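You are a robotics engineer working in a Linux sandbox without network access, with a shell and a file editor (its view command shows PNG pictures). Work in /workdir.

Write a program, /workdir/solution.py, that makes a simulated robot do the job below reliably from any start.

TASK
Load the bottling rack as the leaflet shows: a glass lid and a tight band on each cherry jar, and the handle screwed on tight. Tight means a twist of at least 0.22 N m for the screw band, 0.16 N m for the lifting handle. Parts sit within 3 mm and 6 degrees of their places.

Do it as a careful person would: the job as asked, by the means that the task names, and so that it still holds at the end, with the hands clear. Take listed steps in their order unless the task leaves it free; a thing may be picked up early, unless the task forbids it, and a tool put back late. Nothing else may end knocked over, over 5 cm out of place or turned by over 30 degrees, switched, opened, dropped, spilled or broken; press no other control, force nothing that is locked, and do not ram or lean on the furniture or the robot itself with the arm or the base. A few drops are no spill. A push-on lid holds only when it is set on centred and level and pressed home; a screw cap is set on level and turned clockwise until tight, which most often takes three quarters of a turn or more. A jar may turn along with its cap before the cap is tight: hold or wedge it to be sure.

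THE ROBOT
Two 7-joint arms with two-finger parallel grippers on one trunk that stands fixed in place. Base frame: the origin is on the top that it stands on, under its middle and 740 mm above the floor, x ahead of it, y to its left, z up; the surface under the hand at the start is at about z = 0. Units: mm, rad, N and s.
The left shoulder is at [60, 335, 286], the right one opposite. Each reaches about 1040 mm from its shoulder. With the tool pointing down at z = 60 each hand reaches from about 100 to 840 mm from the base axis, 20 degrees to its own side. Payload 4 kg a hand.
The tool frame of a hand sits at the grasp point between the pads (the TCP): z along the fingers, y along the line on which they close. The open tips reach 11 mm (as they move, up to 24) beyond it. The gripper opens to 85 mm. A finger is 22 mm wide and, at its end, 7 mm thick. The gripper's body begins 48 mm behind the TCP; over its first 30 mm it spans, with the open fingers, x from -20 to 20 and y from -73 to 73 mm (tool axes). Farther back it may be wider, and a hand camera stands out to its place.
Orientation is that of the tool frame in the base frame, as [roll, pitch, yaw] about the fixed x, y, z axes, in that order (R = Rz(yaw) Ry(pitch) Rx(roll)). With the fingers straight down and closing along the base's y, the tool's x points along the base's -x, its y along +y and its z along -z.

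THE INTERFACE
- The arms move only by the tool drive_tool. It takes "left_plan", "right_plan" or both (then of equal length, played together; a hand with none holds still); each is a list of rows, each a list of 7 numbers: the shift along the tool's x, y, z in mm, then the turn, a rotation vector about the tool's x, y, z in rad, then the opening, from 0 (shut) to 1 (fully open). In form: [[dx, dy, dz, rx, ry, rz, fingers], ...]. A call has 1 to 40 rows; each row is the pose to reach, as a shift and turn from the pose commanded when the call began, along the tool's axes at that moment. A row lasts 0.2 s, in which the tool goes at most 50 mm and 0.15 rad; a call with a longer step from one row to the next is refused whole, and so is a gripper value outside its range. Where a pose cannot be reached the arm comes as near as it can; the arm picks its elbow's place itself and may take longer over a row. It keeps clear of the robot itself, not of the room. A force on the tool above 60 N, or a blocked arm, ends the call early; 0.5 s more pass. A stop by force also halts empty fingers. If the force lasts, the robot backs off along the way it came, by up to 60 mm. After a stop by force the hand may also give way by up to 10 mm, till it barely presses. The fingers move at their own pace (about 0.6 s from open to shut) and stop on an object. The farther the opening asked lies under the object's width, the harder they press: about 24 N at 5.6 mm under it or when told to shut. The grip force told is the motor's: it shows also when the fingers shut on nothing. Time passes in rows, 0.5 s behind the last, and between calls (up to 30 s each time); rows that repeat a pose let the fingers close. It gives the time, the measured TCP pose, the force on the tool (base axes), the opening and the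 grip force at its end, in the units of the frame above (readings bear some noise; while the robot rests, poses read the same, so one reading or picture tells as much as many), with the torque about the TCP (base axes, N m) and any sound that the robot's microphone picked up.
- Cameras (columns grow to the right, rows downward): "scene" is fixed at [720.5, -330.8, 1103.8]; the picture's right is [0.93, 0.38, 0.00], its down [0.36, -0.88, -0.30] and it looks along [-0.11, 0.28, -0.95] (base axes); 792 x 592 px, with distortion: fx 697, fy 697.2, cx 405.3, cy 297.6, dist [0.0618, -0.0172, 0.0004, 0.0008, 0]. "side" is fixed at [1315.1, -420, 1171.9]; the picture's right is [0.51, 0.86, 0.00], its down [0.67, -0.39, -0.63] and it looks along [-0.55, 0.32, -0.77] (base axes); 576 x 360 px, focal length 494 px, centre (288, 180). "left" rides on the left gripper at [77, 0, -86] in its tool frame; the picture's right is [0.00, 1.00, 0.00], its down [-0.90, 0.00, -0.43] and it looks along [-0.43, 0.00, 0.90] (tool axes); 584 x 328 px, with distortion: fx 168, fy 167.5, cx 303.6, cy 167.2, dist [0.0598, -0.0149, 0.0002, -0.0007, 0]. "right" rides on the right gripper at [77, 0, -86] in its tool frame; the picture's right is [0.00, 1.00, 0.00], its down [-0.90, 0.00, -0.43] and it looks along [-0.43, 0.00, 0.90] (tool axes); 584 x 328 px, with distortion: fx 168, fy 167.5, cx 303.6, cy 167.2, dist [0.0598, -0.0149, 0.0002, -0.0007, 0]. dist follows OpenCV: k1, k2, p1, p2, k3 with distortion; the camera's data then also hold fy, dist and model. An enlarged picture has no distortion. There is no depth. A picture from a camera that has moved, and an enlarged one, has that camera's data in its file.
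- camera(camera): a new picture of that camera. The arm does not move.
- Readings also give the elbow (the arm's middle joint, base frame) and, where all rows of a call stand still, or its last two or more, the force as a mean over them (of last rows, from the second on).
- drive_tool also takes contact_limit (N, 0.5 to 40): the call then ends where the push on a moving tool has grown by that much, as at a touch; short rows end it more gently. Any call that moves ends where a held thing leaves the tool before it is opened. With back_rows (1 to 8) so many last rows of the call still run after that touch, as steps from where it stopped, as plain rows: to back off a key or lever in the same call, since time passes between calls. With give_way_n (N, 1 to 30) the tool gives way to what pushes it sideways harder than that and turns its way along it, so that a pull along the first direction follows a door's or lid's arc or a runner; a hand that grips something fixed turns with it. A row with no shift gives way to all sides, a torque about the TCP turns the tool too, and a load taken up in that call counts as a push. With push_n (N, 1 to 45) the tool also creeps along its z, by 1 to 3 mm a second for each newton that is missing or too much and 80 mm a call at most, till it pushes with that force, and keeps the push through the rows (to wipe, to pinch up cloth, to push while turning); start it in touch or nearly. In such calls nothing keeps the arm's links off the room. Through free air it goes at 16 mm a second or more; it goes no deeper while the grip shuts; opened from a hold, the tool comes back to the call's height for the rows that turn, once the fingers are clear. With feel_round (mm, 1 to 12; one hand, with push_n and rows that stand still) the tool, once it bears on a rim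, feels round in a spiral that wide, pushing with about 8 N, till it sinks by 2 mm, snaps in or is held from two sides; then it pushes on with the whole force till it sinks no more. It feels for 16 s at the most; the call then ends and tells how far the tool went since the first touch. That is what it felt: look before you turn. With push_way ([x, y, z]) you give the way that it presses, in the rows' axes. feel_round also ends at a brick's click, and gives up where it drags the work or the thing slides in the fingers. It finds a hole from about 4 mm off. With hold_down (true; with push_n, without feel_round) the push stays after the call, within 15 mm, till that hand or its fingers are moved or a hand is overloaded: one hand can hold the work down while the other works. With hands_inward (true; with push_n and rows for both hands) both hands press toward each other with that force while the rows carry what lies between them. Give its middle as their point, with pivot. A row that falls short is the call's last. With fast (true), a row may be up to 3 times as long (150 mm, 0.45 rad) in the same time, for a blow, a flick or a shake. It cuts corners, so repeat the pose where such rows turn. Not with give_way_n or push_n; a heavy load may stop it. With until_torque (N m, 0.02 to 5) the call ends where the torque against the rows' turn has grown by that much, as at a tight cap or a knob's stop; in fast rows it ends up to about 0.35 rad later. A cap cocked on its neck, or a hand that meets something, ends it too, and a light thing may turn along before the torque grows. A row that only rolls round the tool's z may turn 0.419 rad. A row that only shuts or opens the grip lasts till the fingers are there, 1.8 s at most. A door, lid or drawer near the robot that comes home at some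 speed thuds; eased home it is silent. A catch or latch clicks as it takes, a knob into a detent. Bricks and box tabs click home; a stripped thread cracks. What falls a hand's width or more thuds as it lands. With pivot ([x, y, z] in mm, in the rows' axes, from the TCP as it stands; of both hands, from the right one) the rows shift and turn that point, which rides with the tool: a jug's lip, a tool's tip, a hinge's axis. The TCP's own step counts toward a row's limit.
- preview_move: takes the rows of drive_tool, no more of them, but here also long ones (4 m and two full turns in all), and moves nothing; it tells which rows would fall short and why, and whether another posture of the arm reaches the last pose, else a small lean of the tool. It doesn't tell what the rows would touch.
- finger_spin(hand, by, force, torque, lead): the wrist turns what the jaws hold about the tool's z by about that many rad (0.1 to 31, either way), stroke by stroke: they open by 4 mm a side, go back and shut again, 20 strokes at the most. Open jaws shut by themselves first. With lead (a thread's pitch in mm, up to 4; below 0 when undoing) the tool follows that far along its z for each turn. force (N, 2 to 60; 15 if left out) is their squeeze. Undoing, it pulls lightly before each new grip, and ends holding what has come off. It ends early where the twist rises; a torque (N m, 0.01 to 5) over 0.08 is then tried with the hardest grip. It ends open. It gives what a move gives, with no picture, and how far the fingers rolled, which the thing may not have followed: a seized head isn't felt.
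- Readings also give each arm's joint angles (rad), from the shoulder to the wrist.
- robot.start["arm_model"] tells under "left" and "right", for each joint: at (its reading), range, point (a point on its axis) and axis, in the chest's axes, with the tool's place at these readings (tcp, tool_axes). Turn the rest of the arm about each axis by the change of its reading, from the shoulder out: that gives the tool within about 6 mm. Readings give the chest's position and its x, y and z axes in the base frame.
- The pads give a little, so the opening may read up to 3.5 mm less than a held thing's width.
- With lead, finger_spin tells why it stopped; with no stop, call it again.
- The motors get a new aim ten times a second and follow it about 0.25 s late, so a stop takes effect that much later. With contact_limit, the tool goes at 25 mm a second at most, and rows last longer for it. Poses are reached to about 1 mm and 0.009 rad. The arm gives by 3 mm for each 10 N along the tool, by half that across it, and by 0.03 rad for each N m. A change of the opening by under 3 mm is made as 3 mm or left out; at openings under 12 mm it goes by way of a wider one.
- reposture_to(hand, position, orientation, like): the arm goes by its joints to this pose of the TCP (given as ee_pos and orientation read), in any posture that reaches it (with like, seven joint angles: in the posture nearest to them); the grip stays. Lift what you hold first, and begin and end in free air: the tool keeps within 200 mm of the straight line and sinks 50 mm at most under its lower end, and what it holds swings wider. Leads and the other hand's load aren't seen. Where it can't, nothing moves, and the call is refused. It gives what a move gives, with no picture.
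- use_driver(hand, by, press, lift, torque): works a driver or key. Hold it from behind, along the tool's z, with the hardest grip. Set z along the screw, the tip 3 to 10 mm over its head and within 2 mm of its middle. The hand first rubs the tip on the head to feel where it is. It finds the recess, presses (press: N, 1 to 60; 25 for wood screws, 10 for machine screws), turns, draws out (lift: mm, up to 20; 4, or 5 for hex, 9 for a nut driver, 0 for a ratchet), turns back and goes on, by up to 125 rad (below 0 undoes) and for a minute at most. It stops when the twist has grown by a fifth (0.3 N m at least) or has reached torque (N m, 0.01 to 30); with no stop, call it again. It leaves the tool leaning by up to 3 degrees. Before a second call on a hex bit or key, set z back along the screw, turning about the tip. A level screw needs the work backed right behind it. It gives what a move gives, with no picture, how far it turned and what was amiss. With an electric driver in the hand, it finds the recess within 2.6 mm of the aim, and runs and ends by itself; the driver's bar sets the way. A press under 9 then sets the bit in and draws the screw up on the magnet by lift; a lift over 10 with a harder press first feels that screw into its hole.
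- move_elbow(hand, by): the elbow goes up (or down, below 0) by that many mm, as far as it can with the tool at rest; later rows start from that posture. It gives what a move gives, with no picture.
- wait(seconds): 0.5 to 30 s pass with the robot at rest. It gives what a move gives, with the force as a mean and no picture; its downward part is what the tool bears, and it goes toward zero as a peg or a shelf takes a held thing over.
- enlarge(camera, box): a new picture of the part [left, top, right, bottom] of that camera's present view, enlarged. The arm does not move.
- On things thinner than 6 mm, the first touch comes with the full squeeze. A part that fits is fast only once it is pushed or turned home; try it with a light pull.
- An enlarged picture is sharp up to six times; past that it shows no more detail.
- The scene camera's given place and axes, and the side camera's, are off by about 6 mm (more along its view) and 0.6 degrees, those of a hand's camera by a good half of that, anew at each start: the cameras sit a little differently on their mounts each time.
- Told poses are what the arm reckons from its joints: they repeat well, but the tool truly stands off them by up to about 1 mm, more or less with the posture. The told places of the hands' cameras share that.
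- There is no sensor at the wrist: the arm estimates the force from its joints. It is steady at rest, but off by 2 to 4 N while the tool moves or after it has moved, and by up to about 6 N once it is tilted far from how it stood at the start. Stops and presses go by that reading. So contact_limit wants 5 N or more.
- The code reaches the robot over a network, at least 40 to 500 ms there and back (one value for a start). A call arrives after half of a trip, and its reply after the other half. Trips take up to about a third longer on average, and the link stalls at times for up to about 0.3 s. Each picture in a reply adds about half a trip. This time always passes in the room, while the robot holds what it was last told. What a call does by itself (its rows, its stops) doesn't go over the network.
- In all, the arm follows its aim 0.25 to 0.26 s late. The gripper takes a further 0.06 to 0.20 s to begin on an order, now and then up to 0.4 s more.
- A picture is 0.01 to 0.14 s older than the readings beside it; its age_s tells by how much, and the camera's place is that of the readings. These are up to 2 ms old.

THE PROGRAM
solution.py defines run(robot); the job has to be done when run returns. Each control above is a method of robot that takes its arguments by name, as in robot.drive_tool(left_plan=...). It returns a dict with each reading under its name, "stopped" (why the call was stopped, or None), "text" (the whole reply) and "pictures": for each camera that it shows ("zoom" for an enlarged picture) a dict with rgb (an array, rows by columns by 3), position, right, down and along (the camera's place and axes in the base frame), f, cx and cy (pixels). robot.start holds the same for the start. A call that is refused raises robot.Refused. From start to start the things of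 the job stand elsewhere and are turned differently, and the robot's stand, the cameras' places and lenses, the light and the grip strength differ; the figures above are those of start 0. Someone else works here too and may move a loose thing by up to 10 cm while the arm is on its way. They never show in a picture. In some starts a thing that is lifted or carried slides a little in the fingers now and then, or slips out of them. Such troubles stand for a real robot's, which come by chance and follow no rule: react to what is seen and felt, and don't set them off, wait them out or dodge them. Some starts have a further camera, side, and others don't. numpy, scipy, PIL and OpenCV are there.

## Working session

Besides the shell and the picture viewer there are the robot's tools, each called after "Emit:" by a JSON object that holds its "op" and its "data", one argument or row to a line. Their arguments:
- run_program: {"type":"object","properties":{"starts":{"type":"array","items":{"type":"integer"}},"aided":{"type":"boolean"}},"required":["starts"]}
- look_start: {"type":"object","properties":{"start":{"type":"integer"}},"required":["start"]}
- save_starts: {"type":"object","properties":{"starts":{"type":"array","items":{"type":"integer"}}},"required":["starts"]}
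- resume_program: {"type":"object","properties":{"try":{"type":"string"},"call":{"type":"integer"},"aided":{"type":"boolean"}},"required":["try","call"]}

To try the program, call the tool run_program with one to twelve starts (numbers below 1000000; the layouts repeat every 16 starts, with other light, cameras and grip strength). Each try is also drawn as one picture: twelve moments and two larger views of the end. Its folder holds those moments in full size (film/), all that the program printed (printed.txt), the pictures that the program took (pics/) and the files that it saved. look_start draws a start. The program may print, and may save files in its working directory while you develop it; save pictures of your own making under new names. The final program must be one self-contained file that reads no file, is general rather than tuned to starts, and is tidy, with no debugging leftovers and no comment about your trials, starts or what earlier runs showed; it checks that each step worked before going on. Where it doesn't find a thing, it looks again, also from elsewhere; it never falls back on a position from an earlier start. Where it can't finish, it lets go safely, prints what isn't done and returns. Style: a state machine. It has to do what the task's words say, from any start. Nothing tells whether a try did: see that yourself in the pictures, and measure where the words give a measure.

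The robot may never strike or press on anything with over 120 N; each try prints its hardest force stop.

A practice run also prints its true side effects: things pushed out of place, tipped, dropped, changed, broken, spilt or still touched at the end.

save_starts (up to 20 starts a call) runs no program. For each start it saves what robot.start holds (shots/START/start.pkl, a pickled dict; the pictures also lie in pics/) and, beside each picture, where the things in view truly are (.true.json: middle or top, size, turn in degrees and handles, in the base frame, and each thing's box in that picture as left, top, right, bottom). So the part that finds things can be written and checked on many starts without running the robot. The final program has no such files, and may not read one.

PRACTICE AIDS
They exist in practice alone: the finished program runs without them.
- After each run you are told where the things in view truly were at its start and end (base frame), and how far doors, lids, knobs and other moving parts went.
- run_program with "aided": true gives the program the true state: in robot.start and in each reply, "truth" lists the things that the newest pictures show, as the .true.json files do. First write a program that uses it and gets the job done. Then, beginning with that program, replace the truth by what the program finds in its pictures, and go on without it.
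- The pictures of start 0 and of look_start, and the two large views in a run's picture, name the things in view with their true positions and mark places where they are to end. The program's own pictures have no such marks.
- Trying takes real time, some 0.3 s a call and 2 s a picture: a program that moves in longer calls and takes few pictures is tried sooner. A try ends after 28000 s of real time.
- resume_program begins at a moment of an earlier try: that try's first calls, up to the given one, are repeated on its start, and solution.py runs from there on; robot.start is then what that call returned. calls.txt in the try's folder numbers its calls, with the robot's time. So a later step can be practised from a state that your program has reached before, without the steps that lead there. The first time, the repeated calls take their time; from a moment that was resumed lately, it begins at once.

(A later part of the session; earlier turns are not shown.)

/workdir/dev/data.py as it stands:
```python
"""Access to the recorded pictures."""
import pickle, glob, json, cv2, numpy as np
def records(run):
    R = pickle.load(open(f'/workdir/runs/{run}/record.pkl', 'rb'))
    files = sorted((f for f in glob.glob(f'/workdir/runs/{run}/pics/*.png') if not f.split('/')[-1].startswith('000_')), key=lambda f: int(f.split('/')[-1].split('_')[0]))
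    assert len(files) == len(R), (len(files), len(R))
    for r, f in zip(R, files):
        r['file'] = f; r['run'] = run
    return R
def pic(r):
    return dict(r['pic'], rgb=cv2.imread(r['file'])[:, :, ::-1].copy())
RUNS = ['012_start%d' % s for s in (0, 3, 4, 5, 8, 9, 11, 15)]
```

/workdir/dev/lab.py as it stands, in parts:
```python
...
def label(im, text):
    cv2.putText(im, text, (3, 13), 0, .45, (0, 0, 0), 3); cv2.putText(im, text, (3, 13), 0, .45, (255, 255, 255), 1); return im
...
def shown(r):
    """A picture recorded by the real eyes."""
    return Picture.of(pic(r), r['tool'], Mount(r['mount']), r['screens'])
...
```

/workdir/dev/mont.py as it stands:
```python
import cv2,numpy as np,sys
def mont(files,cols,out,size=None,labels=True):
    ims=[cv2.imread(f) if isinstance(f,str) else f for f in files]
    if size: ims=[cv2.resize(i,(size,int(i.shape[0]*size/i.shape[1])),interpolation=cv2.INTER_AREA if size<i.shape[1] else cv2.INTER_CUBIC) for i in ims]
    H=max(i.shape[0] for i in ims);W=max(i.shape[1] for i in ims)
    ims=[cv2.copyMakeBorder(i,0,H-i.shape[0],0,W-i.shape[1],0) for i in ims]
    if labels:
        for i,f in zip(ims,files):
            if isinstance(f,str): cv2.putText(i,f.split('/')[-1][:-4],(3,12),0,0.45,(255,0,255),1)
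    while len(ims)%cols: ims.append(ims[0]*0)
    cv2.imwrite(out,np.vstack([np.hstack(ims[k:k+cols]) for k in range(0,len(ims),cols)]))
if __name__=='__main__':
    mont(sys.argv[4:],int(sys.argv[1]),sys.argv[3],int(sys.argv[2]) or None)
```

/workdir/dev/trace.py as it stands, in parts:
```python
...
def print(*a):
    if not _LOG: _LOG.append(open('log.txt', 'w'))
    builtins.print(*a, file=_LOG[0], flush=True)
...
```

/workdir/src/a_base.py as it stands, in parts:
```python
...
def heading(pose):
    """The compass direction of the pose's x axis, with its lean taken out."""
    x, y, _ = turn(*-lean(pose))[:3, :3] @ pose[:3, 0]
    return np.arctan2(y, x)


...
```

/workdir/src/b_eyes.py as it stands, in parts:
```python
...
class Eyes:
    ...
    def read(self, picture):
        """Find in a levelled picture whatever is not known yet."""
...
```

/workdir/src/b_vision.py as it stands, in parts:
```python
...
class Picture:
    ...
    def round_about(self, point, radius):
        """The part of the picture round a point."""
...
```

Emit:
{"op": "run_program", "data": {
  "starts": [16,22,29,3,4,17,18,21,23,24],
  "aided": true
}}

```text
start 16: the program ran to its end; ended at 568 s after 413 calls; force stops 0; side effects: none; picture: runs/018_start16/film.png
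truly, at the start (base frame, mm): bottling rack middle [430.0, -44.0, 22.0], turned 0.0 degrees; cherry jar middle [107.0, 71.0, 46.0], turned 56.0 degrees; glass seal lid middle [509.0, 102.0, 17.0], turned 84.0 degrees; cherry jar middle [399.0, 88.0, 46.0], turned 8.0 degrees; glass seal lid middle [476.0, -176.0, 14.0], turned 173.0 degrees; cherry jar middle [130.0, -84.0, 46.0], turned 0.0 degrees; glass seal lid middle [691.0, 86.0, 17.0], turned 85.0 degrees; cherry jar middle [240.0, -84.0, 46.0], turned 0.0 degrees; glass seal lid middle [670.0, 10.0, 17.0], turned 4.0 degrees; screw band middle [668.0, -119.0, 21.0], turned 0.0 degrees; screw band middle [799.0, 99.0, 20.0], turned 155.0 degrees; screw band middle [806.0, -9.0, 19.0], turned 99.0 degrees; screw band middle [756.0, -119.0, 21.0], turned 0.0 degrees; lifting handle middle [580.0, 71.0, 70.0], turned 0.0 degrees; bottling board middle [430.0, -24.0, 11.0], turned 0.0 degrees
truly, at the end (base frame, mm): bottling rack middle [430.0, -44.0, 22.0], turned 0.0 degrees; cherry jar middle [474.0, -1.0, 53.0], turned 60.0 degrees; glass seal lid middle [387.0, -86.0, 90.0], turned 74.0 degrees; cherry jar middle [473.0, -86.0, 53.0], turned 0.0 degrees; glass seal lid middle [564.0, -83.0, 17.0], turned 131.0 degrees; cherry jar middle [387.0, -86.0, 53.0], turned 0.0 degrees; glass seal lid middle [429.0, -24.0, 36.0], turned 104.0 degrees; cherry jar middle [387.0, -1.0, 53.0], turned 0.0 degrees; glass seal lid middle [603.0, 9.0, 17.0], turned 2.0 degrees; screw band middle [649.0, -109.0, 21.0], turned 131.0 degrees; screw band middle [684.0, 26.0, 21.0], turned -161.0 degrees; screw band middle [524.0, -108.0, 25.0], turned 114.0 degrees; screw band middle [489.0, 80.0, 21.0], turned 1.0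 degrees; lifting handle middle [518.0, 26.0, 70.0], turned 1.0 degrees
Not done: 3 x lid not fitted; 4 x band not fitted; 1 x handle not fitted
DROP lid row 7/19 hot 14 from [151.  50.  61.] to [173.  52.   7.] tilt 0 place (-43, 43)
DROP lid row 23/26 hot 25 from [-43.  43.  90.] to [-1. 19. 26.] tilt 21 place (-43, 43)
DROP lid row 1/15 hot 14 from [133. -40.  43.] to [134. -40.   7.] tilt 0 place (-43, 43)
DROP band row 8/19 hot 18 from [133. -31.  72.] to [219. -66.  11.] tilt 180 place (-43, 43)
DROP band row 1/15 hot 14 from [ 59. 127.  38.] to [ 59. 123.  11.] tilt 0 place (-43, -43)
DROP band row 15/24 hot 23 from [ 50. -60.  90.] to [ 94. -65.  15.] tilt 9 place (-43, -43)
DROP band row 5/24 hot 23 from [244.  54.  64.] to [254.  69.  11.] tilt 0 place (-43, -43)
DROP handle row 10/17 hot 16 from [56. 43. 90.] to [88. 69. 60.] tilt 0 place (0, 0)

start 22: the program ran to its end; ended at 682 s after 398 calls; force stops 0; side effects: none; picture: runs/018_start22/film.png
truly, at the start (base frame, mm): bottling rack middle [430.0, -44.0, 22.0], turned 0.0 degrees; cherry jar middle [136.0, 69.0, 46.0], turned 167.0 degrees; glass seal lid middle [601.0, -37.0, 17.0], turned -56.0 degrees; cherry jar middle [331.0, 108.0, 46.0], turned 159.0 degrees; glass seal lid middle [580.0, -119.0, 17.0], turned 0.0 degrees; cherry jar middle [130.0, -84.0, 46.0], turned 0.0 degrees; glass seal lid middle [668.0, 71.0, 17.0], turned 0.0 degrees; cherry jar middle [240.0, -84.0, 46.0], turned 0.0 degrees; glass seal lid middle [668.0, -24.0, 17.0], turned 0.0 degrees; screw band middle [668.0, -119.0, 21.0], turned 0.0 degrees; screw band middle [778.0, 74.0, 21.0], turned 21.0 degrees; screw band middle [781.0, -26.0, 21.0], turned 168.0 degrees; screw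 band middle [818.0, -148.0, 16.0], turned 100.0 degrees; lifting handle middle [580.0, 71.0, 70.0], turned 0.0 degrees; bottling board middle [430.0, -24.0, 11.0], turned 0.0 degrees
truly, at the end (base frame, mm): bottling rack middle [430.0, -44.0, 22.0], turned 0.0 degrees; cherry jar middle [473.0, -1.0, 53.0], turned -180.0 degrees; glass seal lid middle [387.0, -87.0, 90.0], turned -45.0 degrees; cherry jar middle [473.0, -87.0, 53.0], turned -180.0 degrees; glass seal lid middle [577.0, -116.0, 17.0], turned 1.0 degrees; cherry jar middle [387.0, -87.0, 53.0], turned 0.0 degrees; glass seal lid middle [668.0, 71.0, 17.0], turned 3.0 degrees; cherry jar middle [387.0, -1.0, 53.0], turned 1.0 degrees; glass seal lid middle [402.0, 79.0, 17.0], turned -177.0 degrees; screw band middle [540.0, -21.0, 21.0], turned 49.0 degrees; screw band middle [423.0, -48.0, 49.0], turned -93.0 degrees; screw band middle [428.0, -45.0, 28.0], turned -21.0 degrees; screw band middle [673.0, -83.0, 21.0], turned 102.0 degrees; lifting handle middle [580.0, 71.0, 70.0], turned 2.0 degrees
Not done: 3 x lid not fitted; 4 x band not fitted; 1 x handle not fitted
DROP lid row 4/17 hot 16 from [136. -50.  45.] to [147. -71.   7.] tilt 0 place (-43, 43)
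DROP lid row 3/24 hot 23 from [238. 115.  64.] to [238. 116.   7.] tilt 0 place (-43, 43)
DROP lid row 14/19 hot 15 from [ 8. 39. 90.] to [-28. 123.   7.] tilt 0 place (-43, 43)
DROP band row 9/19 hot 18 from [121. -26.  84.] to [110.  24.  11.] tilt 180 place (-43, 43)
DROP band row 15/17 hot 16 from [-43.  43.  96.] to [-3. -1. 18.] tilt 180 place (-43, 43)
DROP band row 14/17 hot 16 from [-43.  43.  96.] to [-7. -4. 39.] tilt 180 place (-43, 43)
DROP band row 3/17 hot 16 from [217. -31.  48.] to [243. -38.  11.] tilt 0 place (-43, 43)
DROP handle row 3/17 hot 14 from [140. 107.  34.] to [150. 116.  60.] tilt 0 place (0, 0)

start 29: the program ran to its end; ended at 561 s after 433 calls; force stops 0; side effects: bt band2 on the floor; picture: runs/018_start29/film.png
truly, at the start (base frame, mm): bottling rack middle [430.0, -44.0, 22.0], turned 0.0 degrees; cherry jar middle [120.0, 40.0, 46.0], turned -90.0 degrees; glass seal lid middle [575.0, 9.0, 17.0], turned 142.0 degrees; cherry jar middle [315.0, 88.0, 46.0], turned -99.0 degrees; glass seal lid middle [487.0, -183.0, 12.0], turned 86.0 degrees; cherry jar middle [130.0, -84.0, 46.0], turned 0.0 degrees; glass seal lid middle [673.0, 51.0, 17.0], turned -7.0 degrees; cherry jar middle [240.0, -84.0, 46.0], turned 0.0 degrees; glass seal lid middle [698.0, -32.0, 17.0], turned 86.0 degrees; screw band middle [668.0, -119.0, 21.0], turned 0.0 degrees; screw band middle [756.0, 103.0, 21.0], turned -28.0 degrees; screw band middle [799.0, -49.0, 21.0], turned -96.0 degrees; screw band middle [820.0, -139.0, 16.0], turned -151.0 degrees; lifting handle middle [580.0, 71.0, 70.0], turned 0.0 degrees; bottling board middle [430.0, -24.0, 11.0], turned 0.0 degrees
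truly, at the end (base frame, mm): bottling rack middle [430.0, -44.0, 22.0], turned 0.0 degrees; cherry jar middle [474.0, -1.0, 53.0], turned -120.0 degrees; glass seal lid middle [387.0, -88.0, 90.0], turned 141.0 degrees; cherry jar middle [473.0, -87.0, 53.0], turned -120.0 degrees; glass seal lid middle [567.0, -128.0, 17.0], turned 87.0 degrees; cherry jar middle [387.0, -87.0, 53.0], turned 0.0 degrees; glass seal lid middle [569.0, -5.0, 17.0], turned -17.0 degrees; cherry jar middle [386.0, -1.0, 53.0], turned 0.0 degrees; glass seal lid middle [425.0, -18.0, 32.0], turned 115.0 degrees; screw band middle [334.0, 70.0, 21.0], turned -127.0 degrees; screw band middle [435.0, -44.0, 40.0], turned 47.0 degrees; screw band middle [890.0, 666.0, -729.0], turned 117.0 degrees; screw band middle [529.0, -35.0, 25.0], turned 62.0 degrees; lifting handle middle [430.0, 6.0, 46.0], turned -6.0 degrees
Not done: 3 x lid not fitted; 4 x band not fitted; 1 x handle not fitted
DROP lid row 9/18 hot 14 from [-120.  -32.   84.] to [-139.  -39.    7.] tilt 0 place (43, -43)
DROP lid row 4/16 hot 15 from [-127.   78.   68.] to [-137.   84.    7.] tilt 0 place (43, -43)
DROP lid row 15/18 hot 17 from [ 43. -43.  90.] to [  5. -26.  22.] tilt 40 place (43, -43)
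DROP band row 17/20 hot 19 from [ 43. -43.  96.] to [  96. -114.   11.] tilt 0 place (43, -43)
DROP band row 16/18 hot 17 from [ 43. -43.  96.] to [-12.  -3.  42.] tilt 58 place (43, -43)
DROP band row 15/18 hot 17 from [ 43. -43.  96.] to [-461. -709. -739.] tilt 0 place (43, -43)
DROP band row 13/19 hot 18 from [-28. -12.  90.] to [-99.  -9.  15.] tilt 171 place (43, -43)
DROP handle row 17/22 hot 14 from [ -0. -19.  88.] to [ -0. -50.  36.] tilt 61 place (0, 0)

start 3: the program ran to its end; ended at 100 s after 44 calls; force stops 0; side effects: none; picture: runs/018_start3/film.png
truly, at the start (base frame, mm): bottling rack middle [401.0, -10.0, 22.0], turned -123.0 degrees; cherry jar middle [189.0, 118.0, 46.0], turned 70.0 degrees; glass seal lid middle [563.0, 127.0, 15.0], turned -173.0 degrees; cherry jar middle [240.0, 36.0, 46.0], turned 0.0 degrees; glass seal lid middle [571.0, -68.0, 17.0], turned 171.0 degrees; cherry jar middle [130.0, -84.0, 46.0], turned 0.0 degrees; glass seal lid middle [668.0, 71.0, 17.0], turned 0.0 degrees; cherry jar middle [240.0, -84.0, 46.0], turned 0.0 degrees; glass seal lid middle [668.0, -24.0, 17.0], turned 0.0 degrees; screw band middle [668.0, -119.0, 21.0], turned 0.0 degrees; screw band middle [737.0, 94.0, 21.0], turned 155.0 degrees; screw band middle [777.0, -1.0, 21.0], turned 71.0 degrees; screw band middle [826.0, -148.0, 15.0], turned 119.0 degrees; lifting handle middle [580.0, 71.0, 70.0], turned 0.0 degrees; bottling board middle [430.0, -24.0, 11.0], turned 0.0 degrees
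truly, at the end (base frame, mm): bottling rack middle [401.0, -10.0, 22.0], turned -123.0 degrees; cherry jar middle [189.0, 118.0, 46.0], turned 70.0 degrees; glass seal lid middle [563.0, 127.0, 15.0], turned -173.0 degrees; cherry jar middle [384.0, 8.0, 54.0], turned -125.0 degrees; glass seal lid middle [571.0, -68.0, 17.0], turned 171.0 degrees; cherry jar middle [130.0, -84.0, 46.0], turned 0.0 degrees; glass seal lid middle [668.0, 71.0, 17.0], turned 0.0 degrees; cherry jar middle [240.0, -84.0, 46.0], turned 0.0 degrees; glass seal lid middle [668.0, -24.0, 17.0], turned 0.0 degrees; screw band middle [668.0, -119.0, 21.0], turned 0.0 degrees; screw band middle [737.0, 94.0, 21.0], turned 155.0 degrees; screw band middle [777.0, -1.0, 21.0], turned 71.0 degrees; screw band middle [826.0, -148.0, 15.0], turned 119.0 degrees; lifting handle middle [580.0, 71.0, 70.0], turned 0.0 degrees
Not done: 4 x jar not fitted; 4 x lid not fitted; 4 x band not fitted; 1 x handle not fitted

start 4: the program ran to its end; ended at 338 s after 202 calls; force stops 0; side effects: none; picture: runs/018_start4/film.png
truly, at the start (base frame, mm): bottling rack middle [430.0, -44.0, 22.0], turned 0.0 degrees; cherry jar middle [197.0, 120.0, 46.0], turned 43.0 degrees; glass seal lid middle [506.0, 136.0, 12.0], turned 106.0 degrees; cherry jar middle [331.0, 96.0, 46.0], turned 147.0 degrees; glass seal lid middle [481.0, -193.0, 7.0], turned -46.0 degrees; cherry jar middle [130.0, -84.0, 46.0], turned 0.0 degrees; glass seal lid middle [684.0, 105.0, 17.0], turned 6.0 degrees; cherry jar middle [240.0, -84.0, 46.0], turned 0.0 degrees; glass seal lid middle [668.0, -24.0, 17.0], turned 0.0 degrees; screw band middle [828.0, -102.0, 11.0], turned -82.0 degrees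; screw band middle [747.0, 85.0, 21.0], turned 93.0 degrees; screw band middle [799.0, -12.0, 21.0], turned 150.0 degrees; screw band middle [756.0, -119.0, 21.0], turned 0.0 degrees; lifting handle middle [580.0, 71.0, 70.0], turned 0.0 degrees; bottling rack leaflet middle [800.0, 246.0, 133.0], turned 1.0 degrees; bottling board middle [430.0, -24.0, 11.0], turned 0.0 degrees
truly, at the end (base frame, mm): bottling rack middle [430.0, -44.0, 22.0], turned 0.0 degrees; cherry jar middle [473.0, -1.0, 53.0], turned 60.0 degrees; glass seal lid middle [387.0, -87.0, 90.0], turned 147.0 degrees; cherry jar middle [472.0, -87.0, 53.0], turned 120.0 degrees; glass seal lid middle [387.0, -2.0, 90.0], turned -60.0 degrees; cherry jar middle [387.0, -87.0, 53.0], turned 0.0 degrees; glass seal lid middle [546.0, -85.0, 17.0], turned 165.0 degrees; cherry jar middle [387.0, -1.0, 53.0], turned 0.0 degrees; glass seal lid middle [665.0, 39.0, 17.0], turned -5.0 degrees; screw band middle [828.0, -102.0, 11.0], turned -82.0 degrees; screw band middle [747.0, 85.0, 21.0], turned 93.0 degrees; screw band middle [799.0, -12.0, 21.0], turned 150.0 degrees; screw band middle [756.0, -119.0, 21.0], turned 0.0 degrees; lifting handle middle [580.0, 71.0, 70.0], turned 0.0 degrees
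Not done: 3 x lid not fitted; 4 x band not fitted; 1 x handle not fitted
DROP lid row 13/14 hot 13 from [43. 43. 88.] to [44. 43. 80.] tilt 0 place (43, 43)
DROP lid row 19/23 hot 15 from [-60.  43.  90.] to [-115.   41.    7.] tilt 180 place (-43, 43)

start 17: the program ran to its end; ended at 92 s after 49 calls; force stops 0; side effects: none; picture: runs/018_start17/film.png
truly, at the start (base frame, mm): bottling rack middle [430.0, -44.0, 22.0], turned 0.0 degrees; cherry jar middle [147.0, 97.0, 46.0], turned -3.0 degrees; glass seal lid middle [486.0, 144.0, 7.0], turned 38.0 degrees; cherry jar middle [296.0, 97.0, 46.0], turned -167.0 degrees; glass seal lid middle [580.0, -119.0, 17.0], turned 0.0 degrees; cherry jar middle [130.0, -84.0, 46.0], turned 0.0 degrees; glass seal lid middle [686.0, 65.0, 17.0], turned 45.0 degrees; cherry jar middle [240.0, -84.0, 46.0], turned 0.0 degrees; glass seal lid middle [681.0, -13.0, 17.0], turned -145.0 degrees; screw band middle [668.0, -119.0, 21.0], turned 0.0 degrees; screw band middle [796.0, 49.0, 21.0], turned -167.0 degrees; screw band middle [820.0, -44.0, 16.0], turned 27.0 degrees; screw band middle [824.0, -172.0, 15.0], turned 44.0 degrees; lifting handle middle [580.0, 71.0, 70.0], turned 0.0 degrees; bottling board middle [430.0, -24.0, 11.0], turned 0.0 degrees
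truly, at the end (base frame, mm): bottling rack middle [430.0, -44.0, 22.0], turned 0.0 degrees; cherry jar middle [147.0, 97.0, 46.0], turned -3.0 degrees; glass seal lid middle [486.0, 144.0, 7.0], turned 38.0 degrees; cherry jar middle [244.0, 84.0, 46.0], turned -165.0 degrees; glass seal lid middle [580.0, -119.0, 17.0], turned 0.0 degrees; cherry jar middle [130.0, -84.0, 46.0], turned 0.0 degrees; glass seal lid middle [686.0, 65.0, 17.0], turned 45.0 degrees; cherry jar middle [474.0, -1.0, 53.0], turned 0.0 degrees; glass seal lid middle [681.0, -13.0, 17.0], turned -145.0 degrees; screw band middle [668.0, -119.0, 21.0], turned 0.0 degrees; screw band middle [796.0, 49.0, 21.0], turned -167.0 degrees; screw band middle [820.0, -44.0, 16.0], turned 27.0 degrees; screw band middle [824.0, -172.0, 15.0], turned 44.0 degrees; lifting handle middle [580.0, 71.0, 70.0], turned 0.0 degrees
Not done: 3 x jar not fitted; 4 x lid not fitted; 4 x band not fitted; 1 x handle not fitted

start 18: the program ran to its end; ended at 250 s after 165 calls; force stops 0; side effects: none; picture: runs/018_start18/film.png
truly, at the start (base frame, mm): bottling rack middle [430.0, -44.0, 22.0], turned 0.0 degrees; cherry jar middle [143.0, 140.0, 42.0], turned 129.0 degrees; glass seal lid middle [465.0, 87.0, 17.0], turned -68.0 degrees; cherry jar middle [283.0, 36.0, 46.0], turned -120.0 degrees; glass seal lid middle [587.0, -58.0, 17.0], turned 20.0 degrees; cherry jar middle [130.0, -84.0, 46.0], turned 0.0 degrees; glass seal lid middle [678.0, 104.0, 17.0], turned -44.0 degrees; cherry jar middle [240.0, -84.0, 46.0], turned 0.0 degrees; glass seal lid middle [673.0, 8.0, 17.0], turned 173.0 degrees; screw band middle [668.0, -119.0, 21.0], turned 0.0 degrees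; screw band middle [756.0, 71.0, 21.0], turned 0.0 degrees; screw band middle [786.0, -39.0, 21.0], turned 60.0 degrees; screw band middle [819.0, -164.0, 16.0], turned 173.0 degrees; lifting handle middle [580.0, 71.0, 70.0], turned 0.0 degrees; bottling board middle [430.0, -24.0, 11.0], turned 0.0 degrees
truly, at the end (base frame, mm): bottling rack middle [430.0, -44.0, 22.0], turned 0.0 degrees; cherry jar middle [399.0, -95.0, 55.0], turned 93.0 degrees; glass seal lid middle [465.0, 87.0, 17.0], turned -68.0 degrees; cherry jar middle [330.0, 10.0, 47.0], turned -116.0 degrees; glass seal lid middle [587.0, -58.0, 17.0], turned 20.0 degrees; cherry jar middle [272.0, -80.0, 46.0], turned 1.0 degrees; glass seal lid middle [678.0, 104.0, 17.0], turned -44.0 degrees; cherry jar middle [474.0, -1.0, 53.0], turned 0.0 degrees; glass seal lid middle [673.0, 8.0, 17.0], turned 173.0 degrees; screw band middle [668.0, -119.0, 21.0], turned 0.0 degrees; screw band middle [756.0, 71.0, 21.0], turned 0.0 degrees; screw band middle [786.0, -39.0, 21.0], turned 60.0 degrees; screw band middle [819.0, -164.0, 16.0], turned 173.0 degrees; lifting handle middle [580.0, 71.0, 70.0], turned 0.0 degrees
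Not done: 3 x jar not fitted; 4 x lid not fitted; 4 x band not fitted; 1 x handle not fitted
DROP jar row 4/14 hot 10 from [-104.   52.   34.] to [-100.   53.   37.] tilt 65 place (43, -43)
DROP jar row 11/19 hot 12 from [-125.  -22.   78.] to [-158.  -36.   36.] tilt 0 place (-43, 43)
DROP jar row 16/19 hot 15 from [-43. -43.  54.] to [-31. -51.  45.] tilt 66 place (-43, -43)

start 21: the program ran to its end; ended at 1495 s after 1072 calls; force stops 0; side effects: none; picture: runs/018_start21/film.png
truly, at the start (base frame, mm): bottling rack middle [394.0, -42.0, 22.0], turned -78.0 degrees; cherry jar middle [137.0, 104.0, 46.0], turned 117.0 degrees; glass seal lid middle [325.0, 117.0, 17.0], turned -32.0 degrees; cherry jar middle [243.0, 70.0, 46.0], turned -103.0 degrees; glass seal lid middle [492.0, -211.0, 7.0], turned 93.0 degrees; cherry jar middle [130.0, -84.0, 46.0], turned 0.0 degrees; glass seal lid middle [663.0, 94.0, 17.0], turned -136.0 degrees; cherry jar middle [240.0, -84.0, 46.0], turned 0.0 degrees; glass seal lid middle [665.0, -5.0, 17.0], turned -51.0 degrees; screw band middle [668.0, -119.0, 21.0], turned 0.0 degrees; screw band middle [789.0, 50.0, 21.0], turned -11.0 degrees; screw band middle [756.0, -24.0, 21.0], turned 0.0 degrees; screw band middle [831.0, -117.0, 11.0], turned 85.0 degrees; lifting handle middle [580.0, 71.0, 70.0], turned 0.0 degrees; bottling board middle [430.0, -24.0, 11.0], turned 0.0 degrees
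truly, at the end (base frame, mm): bottling rack middle [394.0, -42.0, 22.0], turned -78.0 degrees; cherry jar middle [252.0, 67.0, 46.0], turned 103.0 degrees; glass seal lid middle [325.0, 117.0, 17.0], turned -32.0 degrees; cherry jar middle [352.0, -21.0, 55.0], turned -103.0 degrees; glass seal lid middle [492.0, -211.0, 7.0], turned 93.0 degrees; cherry jar middle [453.0, -171.0, 36.0], turned 156.0 degrees; glass seal lid middle [663.0, 94.0, 17.0], turned -136.0 degrees; cherry jar middle [254.0, -77.0, 46.0], turned -27.0 degrees; glass seal lid middle [665.0, -5.0, 17.0], turned -51.0 degrees; screw band middle [668.0, -119.0, 21.0], turned 0.0 degrees; screw band middle [789.0, 50.0, 21.0], turned -11.0 degrees; screw band middle [756.0, -24.0, 21.0], turned 0.0 degrees; screw band middle [831.0, -117.0, 11.0], turned 85.0 degrees; lifting handle middle [580.0, 71.0, 70.0], turned 0.0 degrees
Not done: 4 x jar not fitted; 4 x lid not fitted; 4 x band not fitted; 1 x handle not fitted
DROP jar row 4/14 hot 10 from [  1. 122.  25.] to [ -5. 145.  36.] tilt 0 place (43, -43)
DROP jar row 17/25 hot 9 from [-114.   38.   32.] to [-138.  -30.   26.] tilt 72 place (-43, -43)
DROP jar row 9/14 hot 10 from [15. 38. 35.] to [29. 37. 45.] tilt 64 place (-43, 43)

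start 23: the program ran to its end; ended at 1516 s after 1056 calls; force stops 0; side effects: none; picture: runs/018_start23/film.png
truly, at the start (base frame, mm): bottling rack middle [416.0, 31.0, 22.0], turned -87.0 degrees; cherry jar middle [177.0, 153.0, 40.0], turned 157.0 degrees; glass seal lid middle [555.0, -45.0, 17.0], turned 109.0 degrees; cherry jar middle [271.0, 56.0, 46.0], turned 68.0 degrees; glass seal lid middle [490.0, -186.0, 9.0], turned -141.0 degrees; cherry jar middle [130.0, -84.0, 46.0], turned 0.0 degrees; glass seal lid middle [678.0, 32.0, 17.0], turned -177.0 degrees; cherry jar middle [240.0, -84.0, 46.0], turned 0.0 degrees; glass seal lid middle [668.0, -24.0, 17.0], turned 0.0 degrees; screw band middle [668.0, -119.0, 21.0], turned 0.0 degrees; screw band middle [782.0, 76.0, 21.0], turned 155.0 degrees; screw band middle [755.0, -44.0, 21.0], turned -176.0 degrees; screw band middle [855.0, -129.0, 11.0], turned 113.0 degrees; lifting handle middle [580.0, 71.0, 70.0], turned 0.0 degrees; bottling board middle [430.0, -24.0, 11.0], turned 0.0 degrees
truly, at the end (base frame, mm): bottling rack middle [416.0, 31.0, 22.0], turned -87.0 degrees; cherry jar middle [456.0, 76.0, 53.0], turned 153.0 degrees; glass seal lid middle [555.0, -45.0, 17.0], turned 109.0 degrees; cherry jar middle [323.0, 26.0, 51.0], turned 100.0 degrees; glass seal lid middle [490.0, -187.0, 9.0], turned -141.0 degrees; cherry jar middle [475.0, -115.0, 46.0], turned -12.0 degrees; glass seal lid middle [678.0, 32.0, 17.0], turned -177.0 degrees; cherry jar middle [382.0, 0.0, 55.0], turned -27.0 degrees; glass seal lid middle [668.0, -24.0, 17.0], turned 0.0 degrees; screw band middle [668.0, -119.0, 21.0], turned 0.0 degrees; screw band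 middle [782.0, 76.0, 21.0], turned 155.0 degrees; screw band middle [755.0, -44.0, 21.0], turned -176.0 degrees; screw band middle [855.0, -129.0, 11.0], turned 113.0 degrees; lifting handle middle [580.0, 71.0, 70.0], turned 0.0 degrees
Not done: 3 x jar not fitted; 4 x lid not fitted; 4 x band not fitted; 1 x handle not fitted
DROP jar row 6/14 hot 11 from [ 3. 74. 34.] to [-2. 93. 41.] tilt 14 place (-43, -43)
DROP jar row 15/22 hot 16 from [-15.  37.  82.] to [-29.  35.  45.] tilt 63 place (43, 43)

start 24: the program ran to its end; ended at 191 s after 108 calls; force stops 0; side effects: none; picture: runs/018_start24/film.png
truly, at the start (base frame, mm): bottling rack middle [306.0, 220.0, 22.0], turned -90.0 degrees; cherry jar middle [425.0, 502.0, 46.0], turned 39.0 degrees; glass seal lid middle [494.0, 280.0, 7.0], turned 160.0 degrees; cherry jar middle [446.0, 189.0, 46.0], turned -166.0 degrees; glass seal lid middle [184.0, 146.0, 17.0], turned 28.0 degrees; cherry jar middle [266.0, 520.0, 46.0], turned -90.0 degrees; glass seal lid middle [421.0, -18.0, 17.0], turned -90.0 degrees; cherry jar middle [266.0, 410.0, 46.0], turned -90.0 degrees; glass seal lid middle [317.0, -51.0, 17.0], turned 100.0 degrees; screw band middle [231.0, -18.0, 21.0], turned -90.0 degrees; screw band middle [440.0, -106.0, 21.0], turned 127.0 degrees; screw band middle [320.0, -165.0, 17.0], turned -122.0 degrees; screw band middle [211.0, -181.0, 11.0], turned 122.0 degrees; lifting handle middle [421.0, 70.0, 70.0], turned -90.0 degrees; bottling rack leaflet middle [610.0, -155.0, 133.0], turned -88.0 degrees; bottling board middle [326.0, 220.0, 11.0], turned -90.0 degrees
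truly, at the end (base frame, mm): bottling rack middle [306.0, 220.0, 22.0], turned -90.0 degrees; cherry jar middle [425.0, 502.0, 46.0], turned 39.0 degrees; glass seal lid middle [494.0, 280.0, 7.0], turned 160.0 degrees; cherry jar middle [256.0, 276.0, 55.0], turned -151.0 degrees; glass seal lid middle [184.0, 146.0, 17.0], turned 28.0 degrees; cherry jar middle [266.0, 520.0, 46.0], turned -90.0 degrees; glass seal lid middle [421.0, -18.0, 17.0], turned -90.0 degrees; cherry jar middle [310.0, 123.0, 42.0], turned 86.0 degrees; glass seal lid middle [317.0, -51.0, 17.0], turned 100.0 degrees; screw band middle [231.0, -18.0, 21.0], turned -90.0 degrees; screw band middle [440.0, -106.0, 21.0], turned 127.0 degrees; screw band middle [320.0, -165.0, 17.0], turned -122.0 degrees; screw band middle [211.0, -181.0, 11.0], turned 122.0 degrees; lifting handle middle [421.0, 70.0, 70.0], turned -90.0 degrees
Not done: 4 x jar not fitted; 4 x lid not fitted; 4 x band not fitted; 1 x handle not fitted
DROP jar row 12/14 hot 11 from [43. 43. 33.] to [56. 50. 45.] tilt 65 place (43, 43)
```

```bash
cd /workdir && for s in 3 17 4 24; do echo == $s; tail -n 9 runs/018_start$s/log.txt | head -7 | cut -c1-200; done; for s in 21 23; do echo == $s; tail -n 12 runs/018_start$s/log.txt | head -7| cut -c1-200; done; grep -h "calib\|FAILED" runs/018_*/log.txt | cut -c1-62
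```

```text
== 3
[73 +8 cpu 0.2] grasp z 68.8 w 50.2 F [-0. -1. -1.] Tz 0.09 q [ 0.4  1.  -1.2  1.9  1.1  1.1  1.1]
    * t 85 bottling rack leaflet now at [829.0, 258.0, 133.0] tilt 0 tools [array([329., 512., 360.]), array([461.,   2., 101.])]
[81 +4 cpu 0.0] carry z 101.3 w 50.5 F [ 2. -1. -1.] Tz 0.09 q [ 0.1  1.1 -1.2  1.5  1.   1.3  1.6]
    ~ held FAILED ['0.18', '0.14']
[85 +0 cpu 0.4] set_down z 101.3 w 50.5 F [ 2. -1. -1.] Tz 0.09 q [ 0.1  1.1 -1.2  1.5  1.   1.3  1.6]
set_down: the jar doesn't sit in the fingers as it should
    * t 89 cherry jar now at [384.0, 8.0, 54.0] tilt 91 tools [array([329., 512., 360.]), array([461.,   3., 101.])]
== 17
    ~ placed True 1.15
[80 +3 cpu 0.1] let_go z 155.3 w 62.3 F [ 0. -0.  1.] Tz -0.19 q [ 0.8  0.7  0.1  1.4 -0.1  1.1 -1.6]
[84 +0 cpu 0.1] choose left jar at [296.  98.  10.] tilt 0 -> 3 [473. -86.  17.] pitch 0 cost 1.0
    * t 86 cherry jar now at [244.0, 84.0, 46.0] tilt 0 tools [array([296., 100., 149.]), array([ 328., -512.,  359.])]
    ~ look FAILED ['0.15', '0.12']
[84 +3 cpu 0.9] approach z 148.7 w 62.3 F [1. 0. 2.] Tz -0.04 q [ 0.9  0.3  0.2  2.1 -0.1  0.8 -1.9]
approach: the jar is not where it was
== 4
DROP lid row 19/23 hot 15 from [-60.  43.  90.] to [-115.   41.    7.] tilt 180 place (-43, 43)
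[324 +0 cpu 0.2] choose left lid at [668. -24.  10.] tilt 0 -> 1 [474. -87.  83.] pitch 0 cost 2.4
    ~ look lid 1.36 moved 1.1 tilt 0 err [ 1.1 -0.3 -0.2] tilt 0/0 yaw 0.0
[324 +4 cpu 0.1] approach z 90.8 w 55.1 F [ 0. -1. -2.] Tz -0.11 q [ 0.6  1.2  0.3  0.5 -0.3  1.5 -0.5]
    ~ look FAILED ['0.03', '0.05']
[328 +2 cpu 0.1] grasp z 54.0 w 55.1 F [-1. -1. -1.] Tz -0.03 q [ 0.6  1.2  0.3  0.6 -0.3  1.4 -0.5]
grasp: the lid is not where it was
== 24
    ~ look jar 1.04 moved 0.7 tilt 0 err [0.  0.2 0. ] tilt 0/0 yaw -0.1
[171 +7 cpu 0.1] grasp z 66.3 w 50.0 F [-1. -1.  1.] Tz -0.20 q [ 1.   1.2 -0.8  0.9  0.8  1.  -0.1]
[178 +5 cpu 0.0] carry z 75.6 w 37.7 F [-0. -2. -0.] Tz -0.05 q [ 0.4  0.7 -0.8  2.1  1.   0.4 -0.3]
carry: the jar is not in the fingers
    | drive_tool stopped: stopped in row 5 (right hand): the held thing left the tool; the commanded pose is now the measured one
finish: the right arm was stopped: stopped in row 5 (right hand): the held thing left the tool; the commanded pose is now the measured one
    * t 191 cherry jar now at [310.0, 123.0, 42.0] tilt 109 tools [array([329., 512., 359.]), array([ 329., -513.,  360.])]
== 21
[1468 +0 cpu 0.3] choose right jar at [236.  37.  10.] tilt 0 -> None [251.  66.  10.] pitch 0 cost 1.8
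    ~ look jar 1.15 moved 0.1 tilt 0 err [-0.3 -1.  -0. ] tilt 0/0 yaw -0.6
[1468 +3 cpu 0.2] approach z 148.0 w 62.5 F [-1. -2.  1.] Tz -0.03 q [ 0.5  0.7 -1.   1.9  0.7  1.   1.1]
    ~ look jar 0.88 moved 0.3 tilt 0 err [-0.6 -1.   0.1] tilt 0/0 yaw -0.5
[1471 +6 cpu 0.2] grasp z 68.4 w 50.0 F [-1. -2.  0.] Tz -0.15 q [ 0.6  0.8 -0.9  1.9  0.8  0.8  1. ]
[1477 +2 cpu 0.0] carry z 77.1 w 50.0 F [-2. -2. -2.] Tz -0.11 q [ 0.6  0.8 -0.9  1.8  0.8  0.9  1. ]
    ~ held 0.55 slid [-0.7 -0.1  0.4] 0 err [-0.8 -1.2 -0.3] tilt 1/0 yaw -0.4
== 23
    ~ held 0.66 slid [-0.  -0.1  0.1] 0 err [-0.1 -0.2  0.7] tilt 0/0 yaw -0.5
[1486 +4 cpu 0.5] set_down z 68.4 w 49.9 F [-2.  0. -0.] Tz 0.00 q [ 0.8  1.  -0.   1.1  0.   1.1 -0.5]
    ~ look jar 1.37 moved 0.5 tilt 0 err [-0.1 -0.8 -0.3] tilt 0/0 yaw -0.1
[1490 +3 cpu 0.2] let_go z 148.5 w 62.3 F [-1.  4. -0.] Tz -0.08 q [ 0.8  0.9 -0.   1.   0.   1.3 -0.5]
[1493 +0 cpu 0.3] choose left jar at [ 505. -100.   10.] tilt 0 -> None [ 474. -115.   10.] pitch 0 cost 1.6
    ~ look jar 1.34 moved 0.4 tilt 0 err [-0.3 -0.7 -0.6] tilt 0/0 yaw -0.1
[1493 +3 cpu 0.2] approach z 147.9 w 62.3 F [-2.  3. -0.] Tz -0.13 q [ 0.8  0.9 -0.   1.   0.   1.3 -0.5]
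    ~ calib err [-0.4  0.7 -0. ] tilt 0/0 yaw 0.2 stacks [0, 0
    ~ calib err [0.  0.3 0. ] tilt 0/0 yaw -0.0 stacks [1, 1, 
    ~ calib err [-0.   0.3  0. ] tilt 0/0 yaw 0.1 stacks [0, 0
    ~ look FAILED ['0.15', '0.12']
    ~ calib err [0.  0.4 0. ] tilt 0/0 yaw -0.1 stacks [0, 0, 
    ~ calib err [ 0.5 -0.1 -0. ] tilt 0/0 yaw -0.3 stacks [1, 
    ~ calib err [ 0.6  0.2 -0. ] tilt 0/0 yaw 0.3 stacks [0, 0
    ~ calib err [-1.  -0.1 -0. ] tilt 0/0 yaw 0.2 stacks [0, 0
    ~ calib err [ 0.3  0.  -0. ] tilt 0/0 yaw 0.2 stacks [0, 0
    ~ calib err [ 0.1 -0.3  0. ] tilt 0/0 yaw -0.2 stacks [1, 
    ~ calib err [-0.1 -0.2  0. ] tilt 0/0 yaw -0.8 stacks [0, 
    ~ calib err [-0.3 -0.3  0. ] tilt 0/0 yaw -0.5 stacks [0, 
    ~ calib err [0.1 0.2 0. ] tilt 0/0 yaw 0.1 stacks [0, 0, 0
    ~ calib err [0.2 0.4 0. ] tilt 0/0 yaw 0.1 stacks [0, 0, 0
    ~ calib err [ 0.1  0.1 -0. ] tilt 0/0 yaw 0.2 stacks [0, 1
    ~ calib err [-0.1  0.7 -0. ] tilt 0/0 yaw 0.4 stacks [0, 0
    ~ held FAILED ['0.18', '0.14']
    ~ calib err [-0.1 -0.3  0. ] tilt 0/0 yaw -0.0 stacks [0, 
    ~ calib err [ 0.9 -0.5  0. ] tilt 0/0 yaw 0.2 stacks [0, 1
    ~ look FAILED ['0.03', '0.05']
```

```bash
cd /workdir && cat > /tmp/q.py <<'E'
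exec(open('/workdir/dev/lab.py').read())
ims=[]
for s in (18,21,23,24):
    R=records('018_start%d'%s)
    for r in R:
        if r['tag']=='fallen':
            im=pic(r)['rgb'][:,128:456,::-1].copy(); t=min(r['truth'],key=lambda t:norm(np.array(t['centre'])-r['centre']))
            if t['tilt']>5: ims.append(label(cv2.resize(im,(260,260)),'%d tilt %d z %d'%(s,t['tilt'],t['centre'][2])))
while len(ims)%6: ims.append(ims[0]*0)
cv2.imwrite('/tmp/m.png', np.vstack([np.hstack(ims[k:k+6]) for k in range(0,len(ims),6)]))
E
OMP_NUM_THREADS=1 python3 /tmp/q.py
```

```text
(no output)
```

View /tmp/m.png

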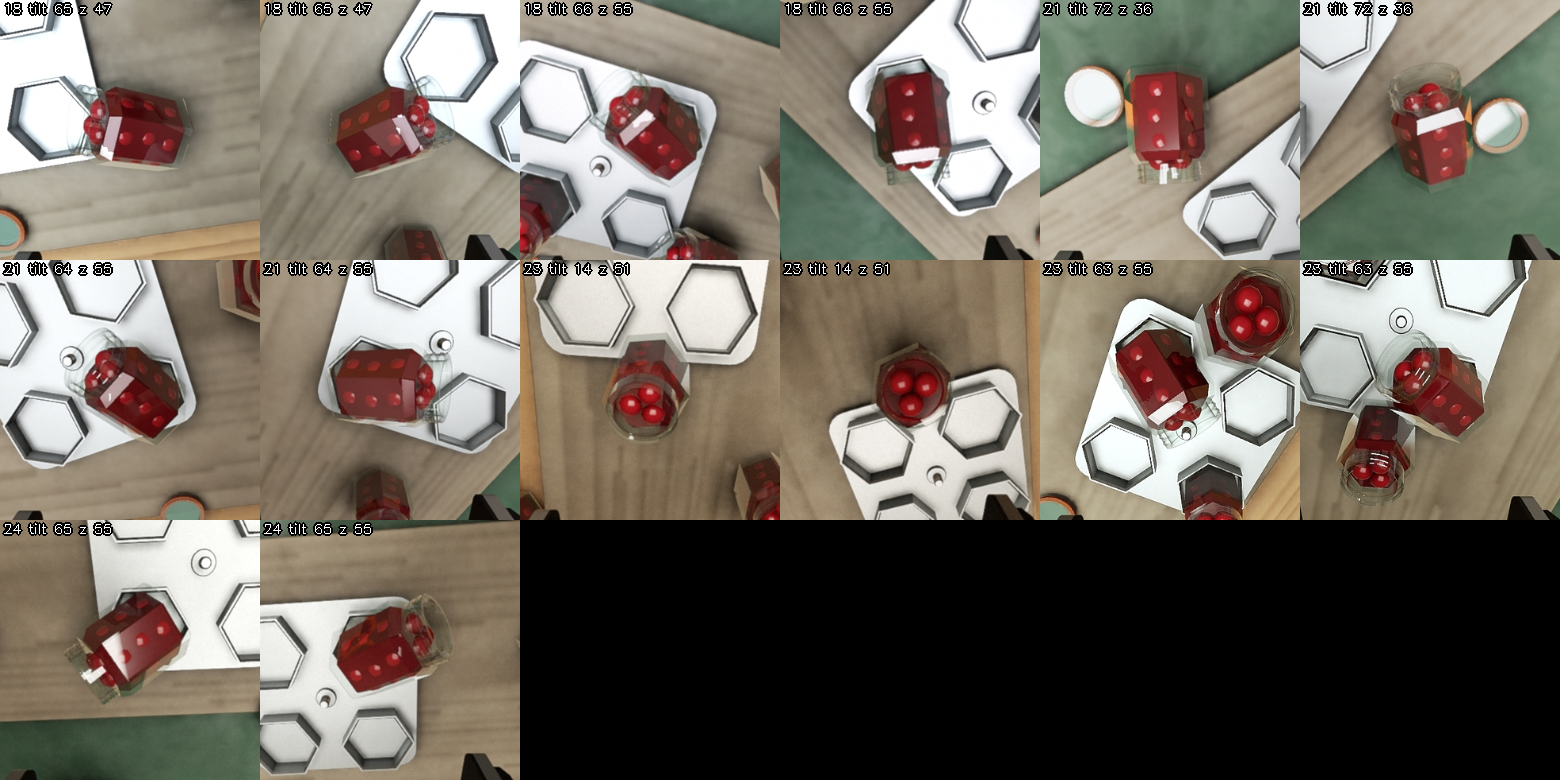

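```bash
cd /workdir && cat > /tmp/q.py <<'E'
exec(open('/workdir/dev/lab.py').read())
R=records('018_start3'); ims=[]
for r in R[-3:]:
    im=pic(r)['rgb'][:,:,::-1].copy(); ims.append(im)
    print(r['tag'], r['t'], r['tool'][:3,3], np.degrees(heading(r['tool'])), r['width'], [(t['centre'],t['tilt'],t['yaw']) for t in r['truth'] if t['name']=='cherry jar'])
cv2.imwrite('/tmp/m.png', np.hstack(ims))
E
OMP_NUM_THREADS=1 python3 /tmp/q.py; grep -n "" runs/018_start3/log.txt | sed -n 5,11p | cut -c1-150; grep -n "" runs/018_start24/log.txt | tail -n 13 | head -5| cut -c1-150; grep -B6 -A2 "row 8 (left" runs/012_start11/log.txt | head -9 | cut -c1-150
```

```text
look 73.1 [239.   36.5 149. ] -179.67956455302618 62.4 [([189.0, 118.0, 46.0], 0, 70.0), ([240.0, 36.0, 46.0], 0, 0.0), ([130.0, -84.0, 46.0], 0, 0.0), ([240.0, -84.0, 46.0], 0, 0.0)]
look 75.3 [240.2  36.7 110.5] -179.79415611205232 62.4 [([189.0, 118.0, 46.0], 0, 70.0), ([240.0, 36.0, 46.0], 0, 0.0), ([130.0, -84.0, 46.0], 0, 0.0), ([240.0, -84.0, 46.0], 0, 0.0)]
held 84.9 [461.2   2.4 101.3] 177.10116322255885 50.5 [([189.0, 118.0, 46.0], 0, 70.0), ([433.0, 4.0, 77.0], 36, -9.0), ([130.0, -84.0, 46.0], 0, 0.0), ([240.0, -84.0, 46.0], 0, 0.0)]
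5:[19 +46 cpu 4.1] approach z 130.0 w 85.1 F [ 1. -1. -1.] Tz -0.15 q [-0.   0.9 -1.2  1.8  0.9  1.2  1.2]
6:[65 +0 cpu 0.1] choose right jar at [239.  36.  10.] tilt 0 -> 3 [460.   4.  17.] pitch 0 cost 0.2
7:    ~ look jar 1.11 moved 1.5 tilt 0 err [ 0.3  0.6 -0.2] tilt 0/0 yaw 0.3
8:[65 +8 cpu 0.2] approach z 149.0 w 62.4 F [ 2. -2. -1.] Tz 0.19 q [ 0.3  0.9 -1.3  1.8  0.9  1.2  1.2]
9:    ~ look jar 0.93 moved 0.7 tilt 0 err [0.3 0.6 0.6] tilt 0/0 yaw -0.1
10:[73 +8 cpu 0.2] grasp z 68.8 w 50.2 F [-0. -1. -1.] Tz 0.09 q [ 0.4  1.  -1.2  1.9  1.1  1.1  1.1]
11:    * t 85 bottling rack leaflet now at [829.0, 258.0, 133.0] tilt 0 tools [array([329., 512., 360.]), array([461.,   2., 101.])]
17:DROP jar row 12/14 hot 11 from [43. 43. 33.] to [56. 50. 45.] tilt 65 place (43, 43)
18:[166 +0 cpu 0.3] choose right jar at [265. 411.  10.] tilt 0 -> None [281.  85.  10.] pitch 20 cost 8.6
19:    ~ look jar 1.13 moved 1.5 tilt 0 err [-0.   0.1  0.6] tilt 0/0 yaw 0.2
20:[166 +6 cpu 0.2] approach z 142.1 w 62.5 F [ 1. -2.  2.] Tz -0.12 q [ 0.9  1.1 -0.9  1.   0.8  1.  -0.1]
21:    ~ look jar 1.04 moved 0.7 tilt 0 err [0.  0.2 0. ] tilt 0/0 yaw -0.1
[48 +2 cpu 0.0] carry z 76.4 w 49.9 F [ 1. -1. -4.] Tz 0.11 q [ 0.3  0.7 -0.4  1.6  0.3  0.8 -0.2]
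[50 +3 cpu 0.0] set_down z 67.8 w 49.9 F [-0. -1. -3.] Tz 0.07 q [ 0.3  0.8 -0.4  1.6  0.3  0.8 -0.2]
[53 +3 cpu 0.0] let_go z 147.5 w 62.3 F [ 1. -1. -1.] Tz -0.01 q [ 0.3  0.6 -0.4  1.6  0.3  1.  -0.2]
[56 +0 cpu 0.1] choose left jar at [490.  81.  10.] tilt 0 -> 3 [365. -55.  17.] pitch 0 cost 0.2
[56 +2 cpu 0.0] approach z 148.0 w 62.3 F [ 0. -1. -0.] Tz -0.08 q [ 0.3  0.6 -0.4  1.6  0.3  1.  -0.2]
[58 +6 cpu 0.0] grasp z 68.5 w 49.9 F [ 0. -1. -2.] Tz 0.07 q [ 0.3  0.8 -0.3  1.6  0.3  0.8 -0.2]
    | drive_tool stopped: stopped in row 8 (left hand): the held thing left the tool; the commanded pose is now the measured one
[64 +2 cpu 0.0] carry z 101.6 w 0.0 F [-0.  0. -2.] Tz 0.06 q [ 0.5  0.7 -0.4  1.7  0.3  0.9 -0.3]
carry: the left arm was stopped: stopped in row 8 (left hand): the held thing left the tool; the commanded pose is now the measured one
```

View /tmp/m.png

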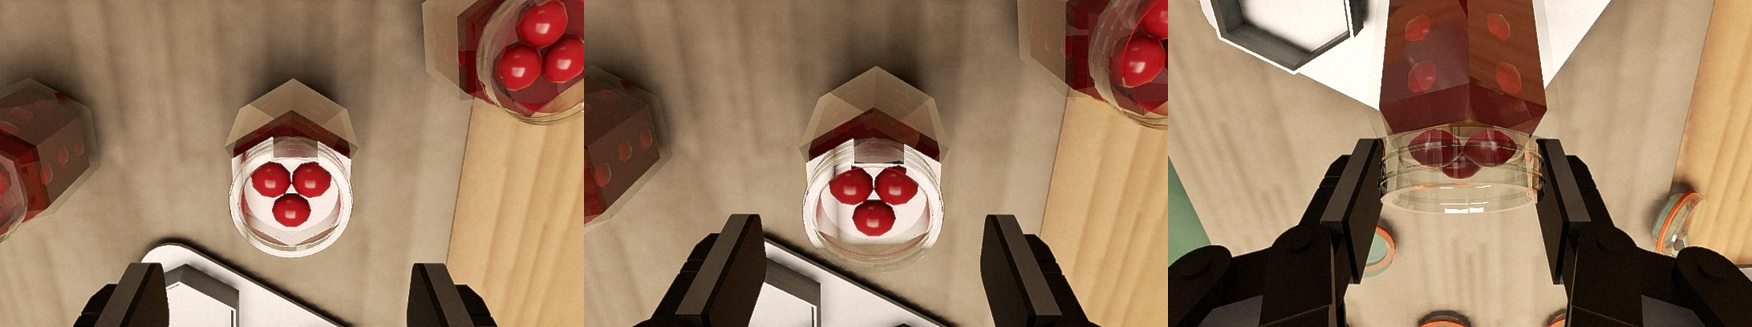

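```bash
cd /workdir && cat > /tmp/q.py <<'E'
exec(open('/workdir/dev/lab.py').read())
ims=[]
for s in (4,16,22,29):
    R=records('018_start%d'%s)
    for r in R:
        if r['tag']=='fallen' and r['truth']:
            t=min(r['truth'],key=lambda t:norm(np.array(t['centre'])-r['centre']))
            if t['tilt']>5 and norm(np.array(t['centre'])-r['centre'])<3:
                p=shown(r); q=p.round_about(r['centre'],42 if r['kind']!='handle' else 80)
                ims.append(label(cv2.resize(q.rgb[:,:,::-1].clip(0,255).astype(np.uint8),(200,200),interpolation=cv2.INTER_CUBIC),'%d %s %d z %d'%(s,r['kind'],t['tilt'],t['centre'][2])))
while len(ims)%8: ims.append(ims[0]*0)
cv2.imwrite('/tmp/m.png', np.vstack([np.hstack(ims[k:k+8]) for k in range(0,len(ims),8)]))
E
OMP_NUM_THREADS=1 python3 /tmp/q.py
```

```text
(no output)
```

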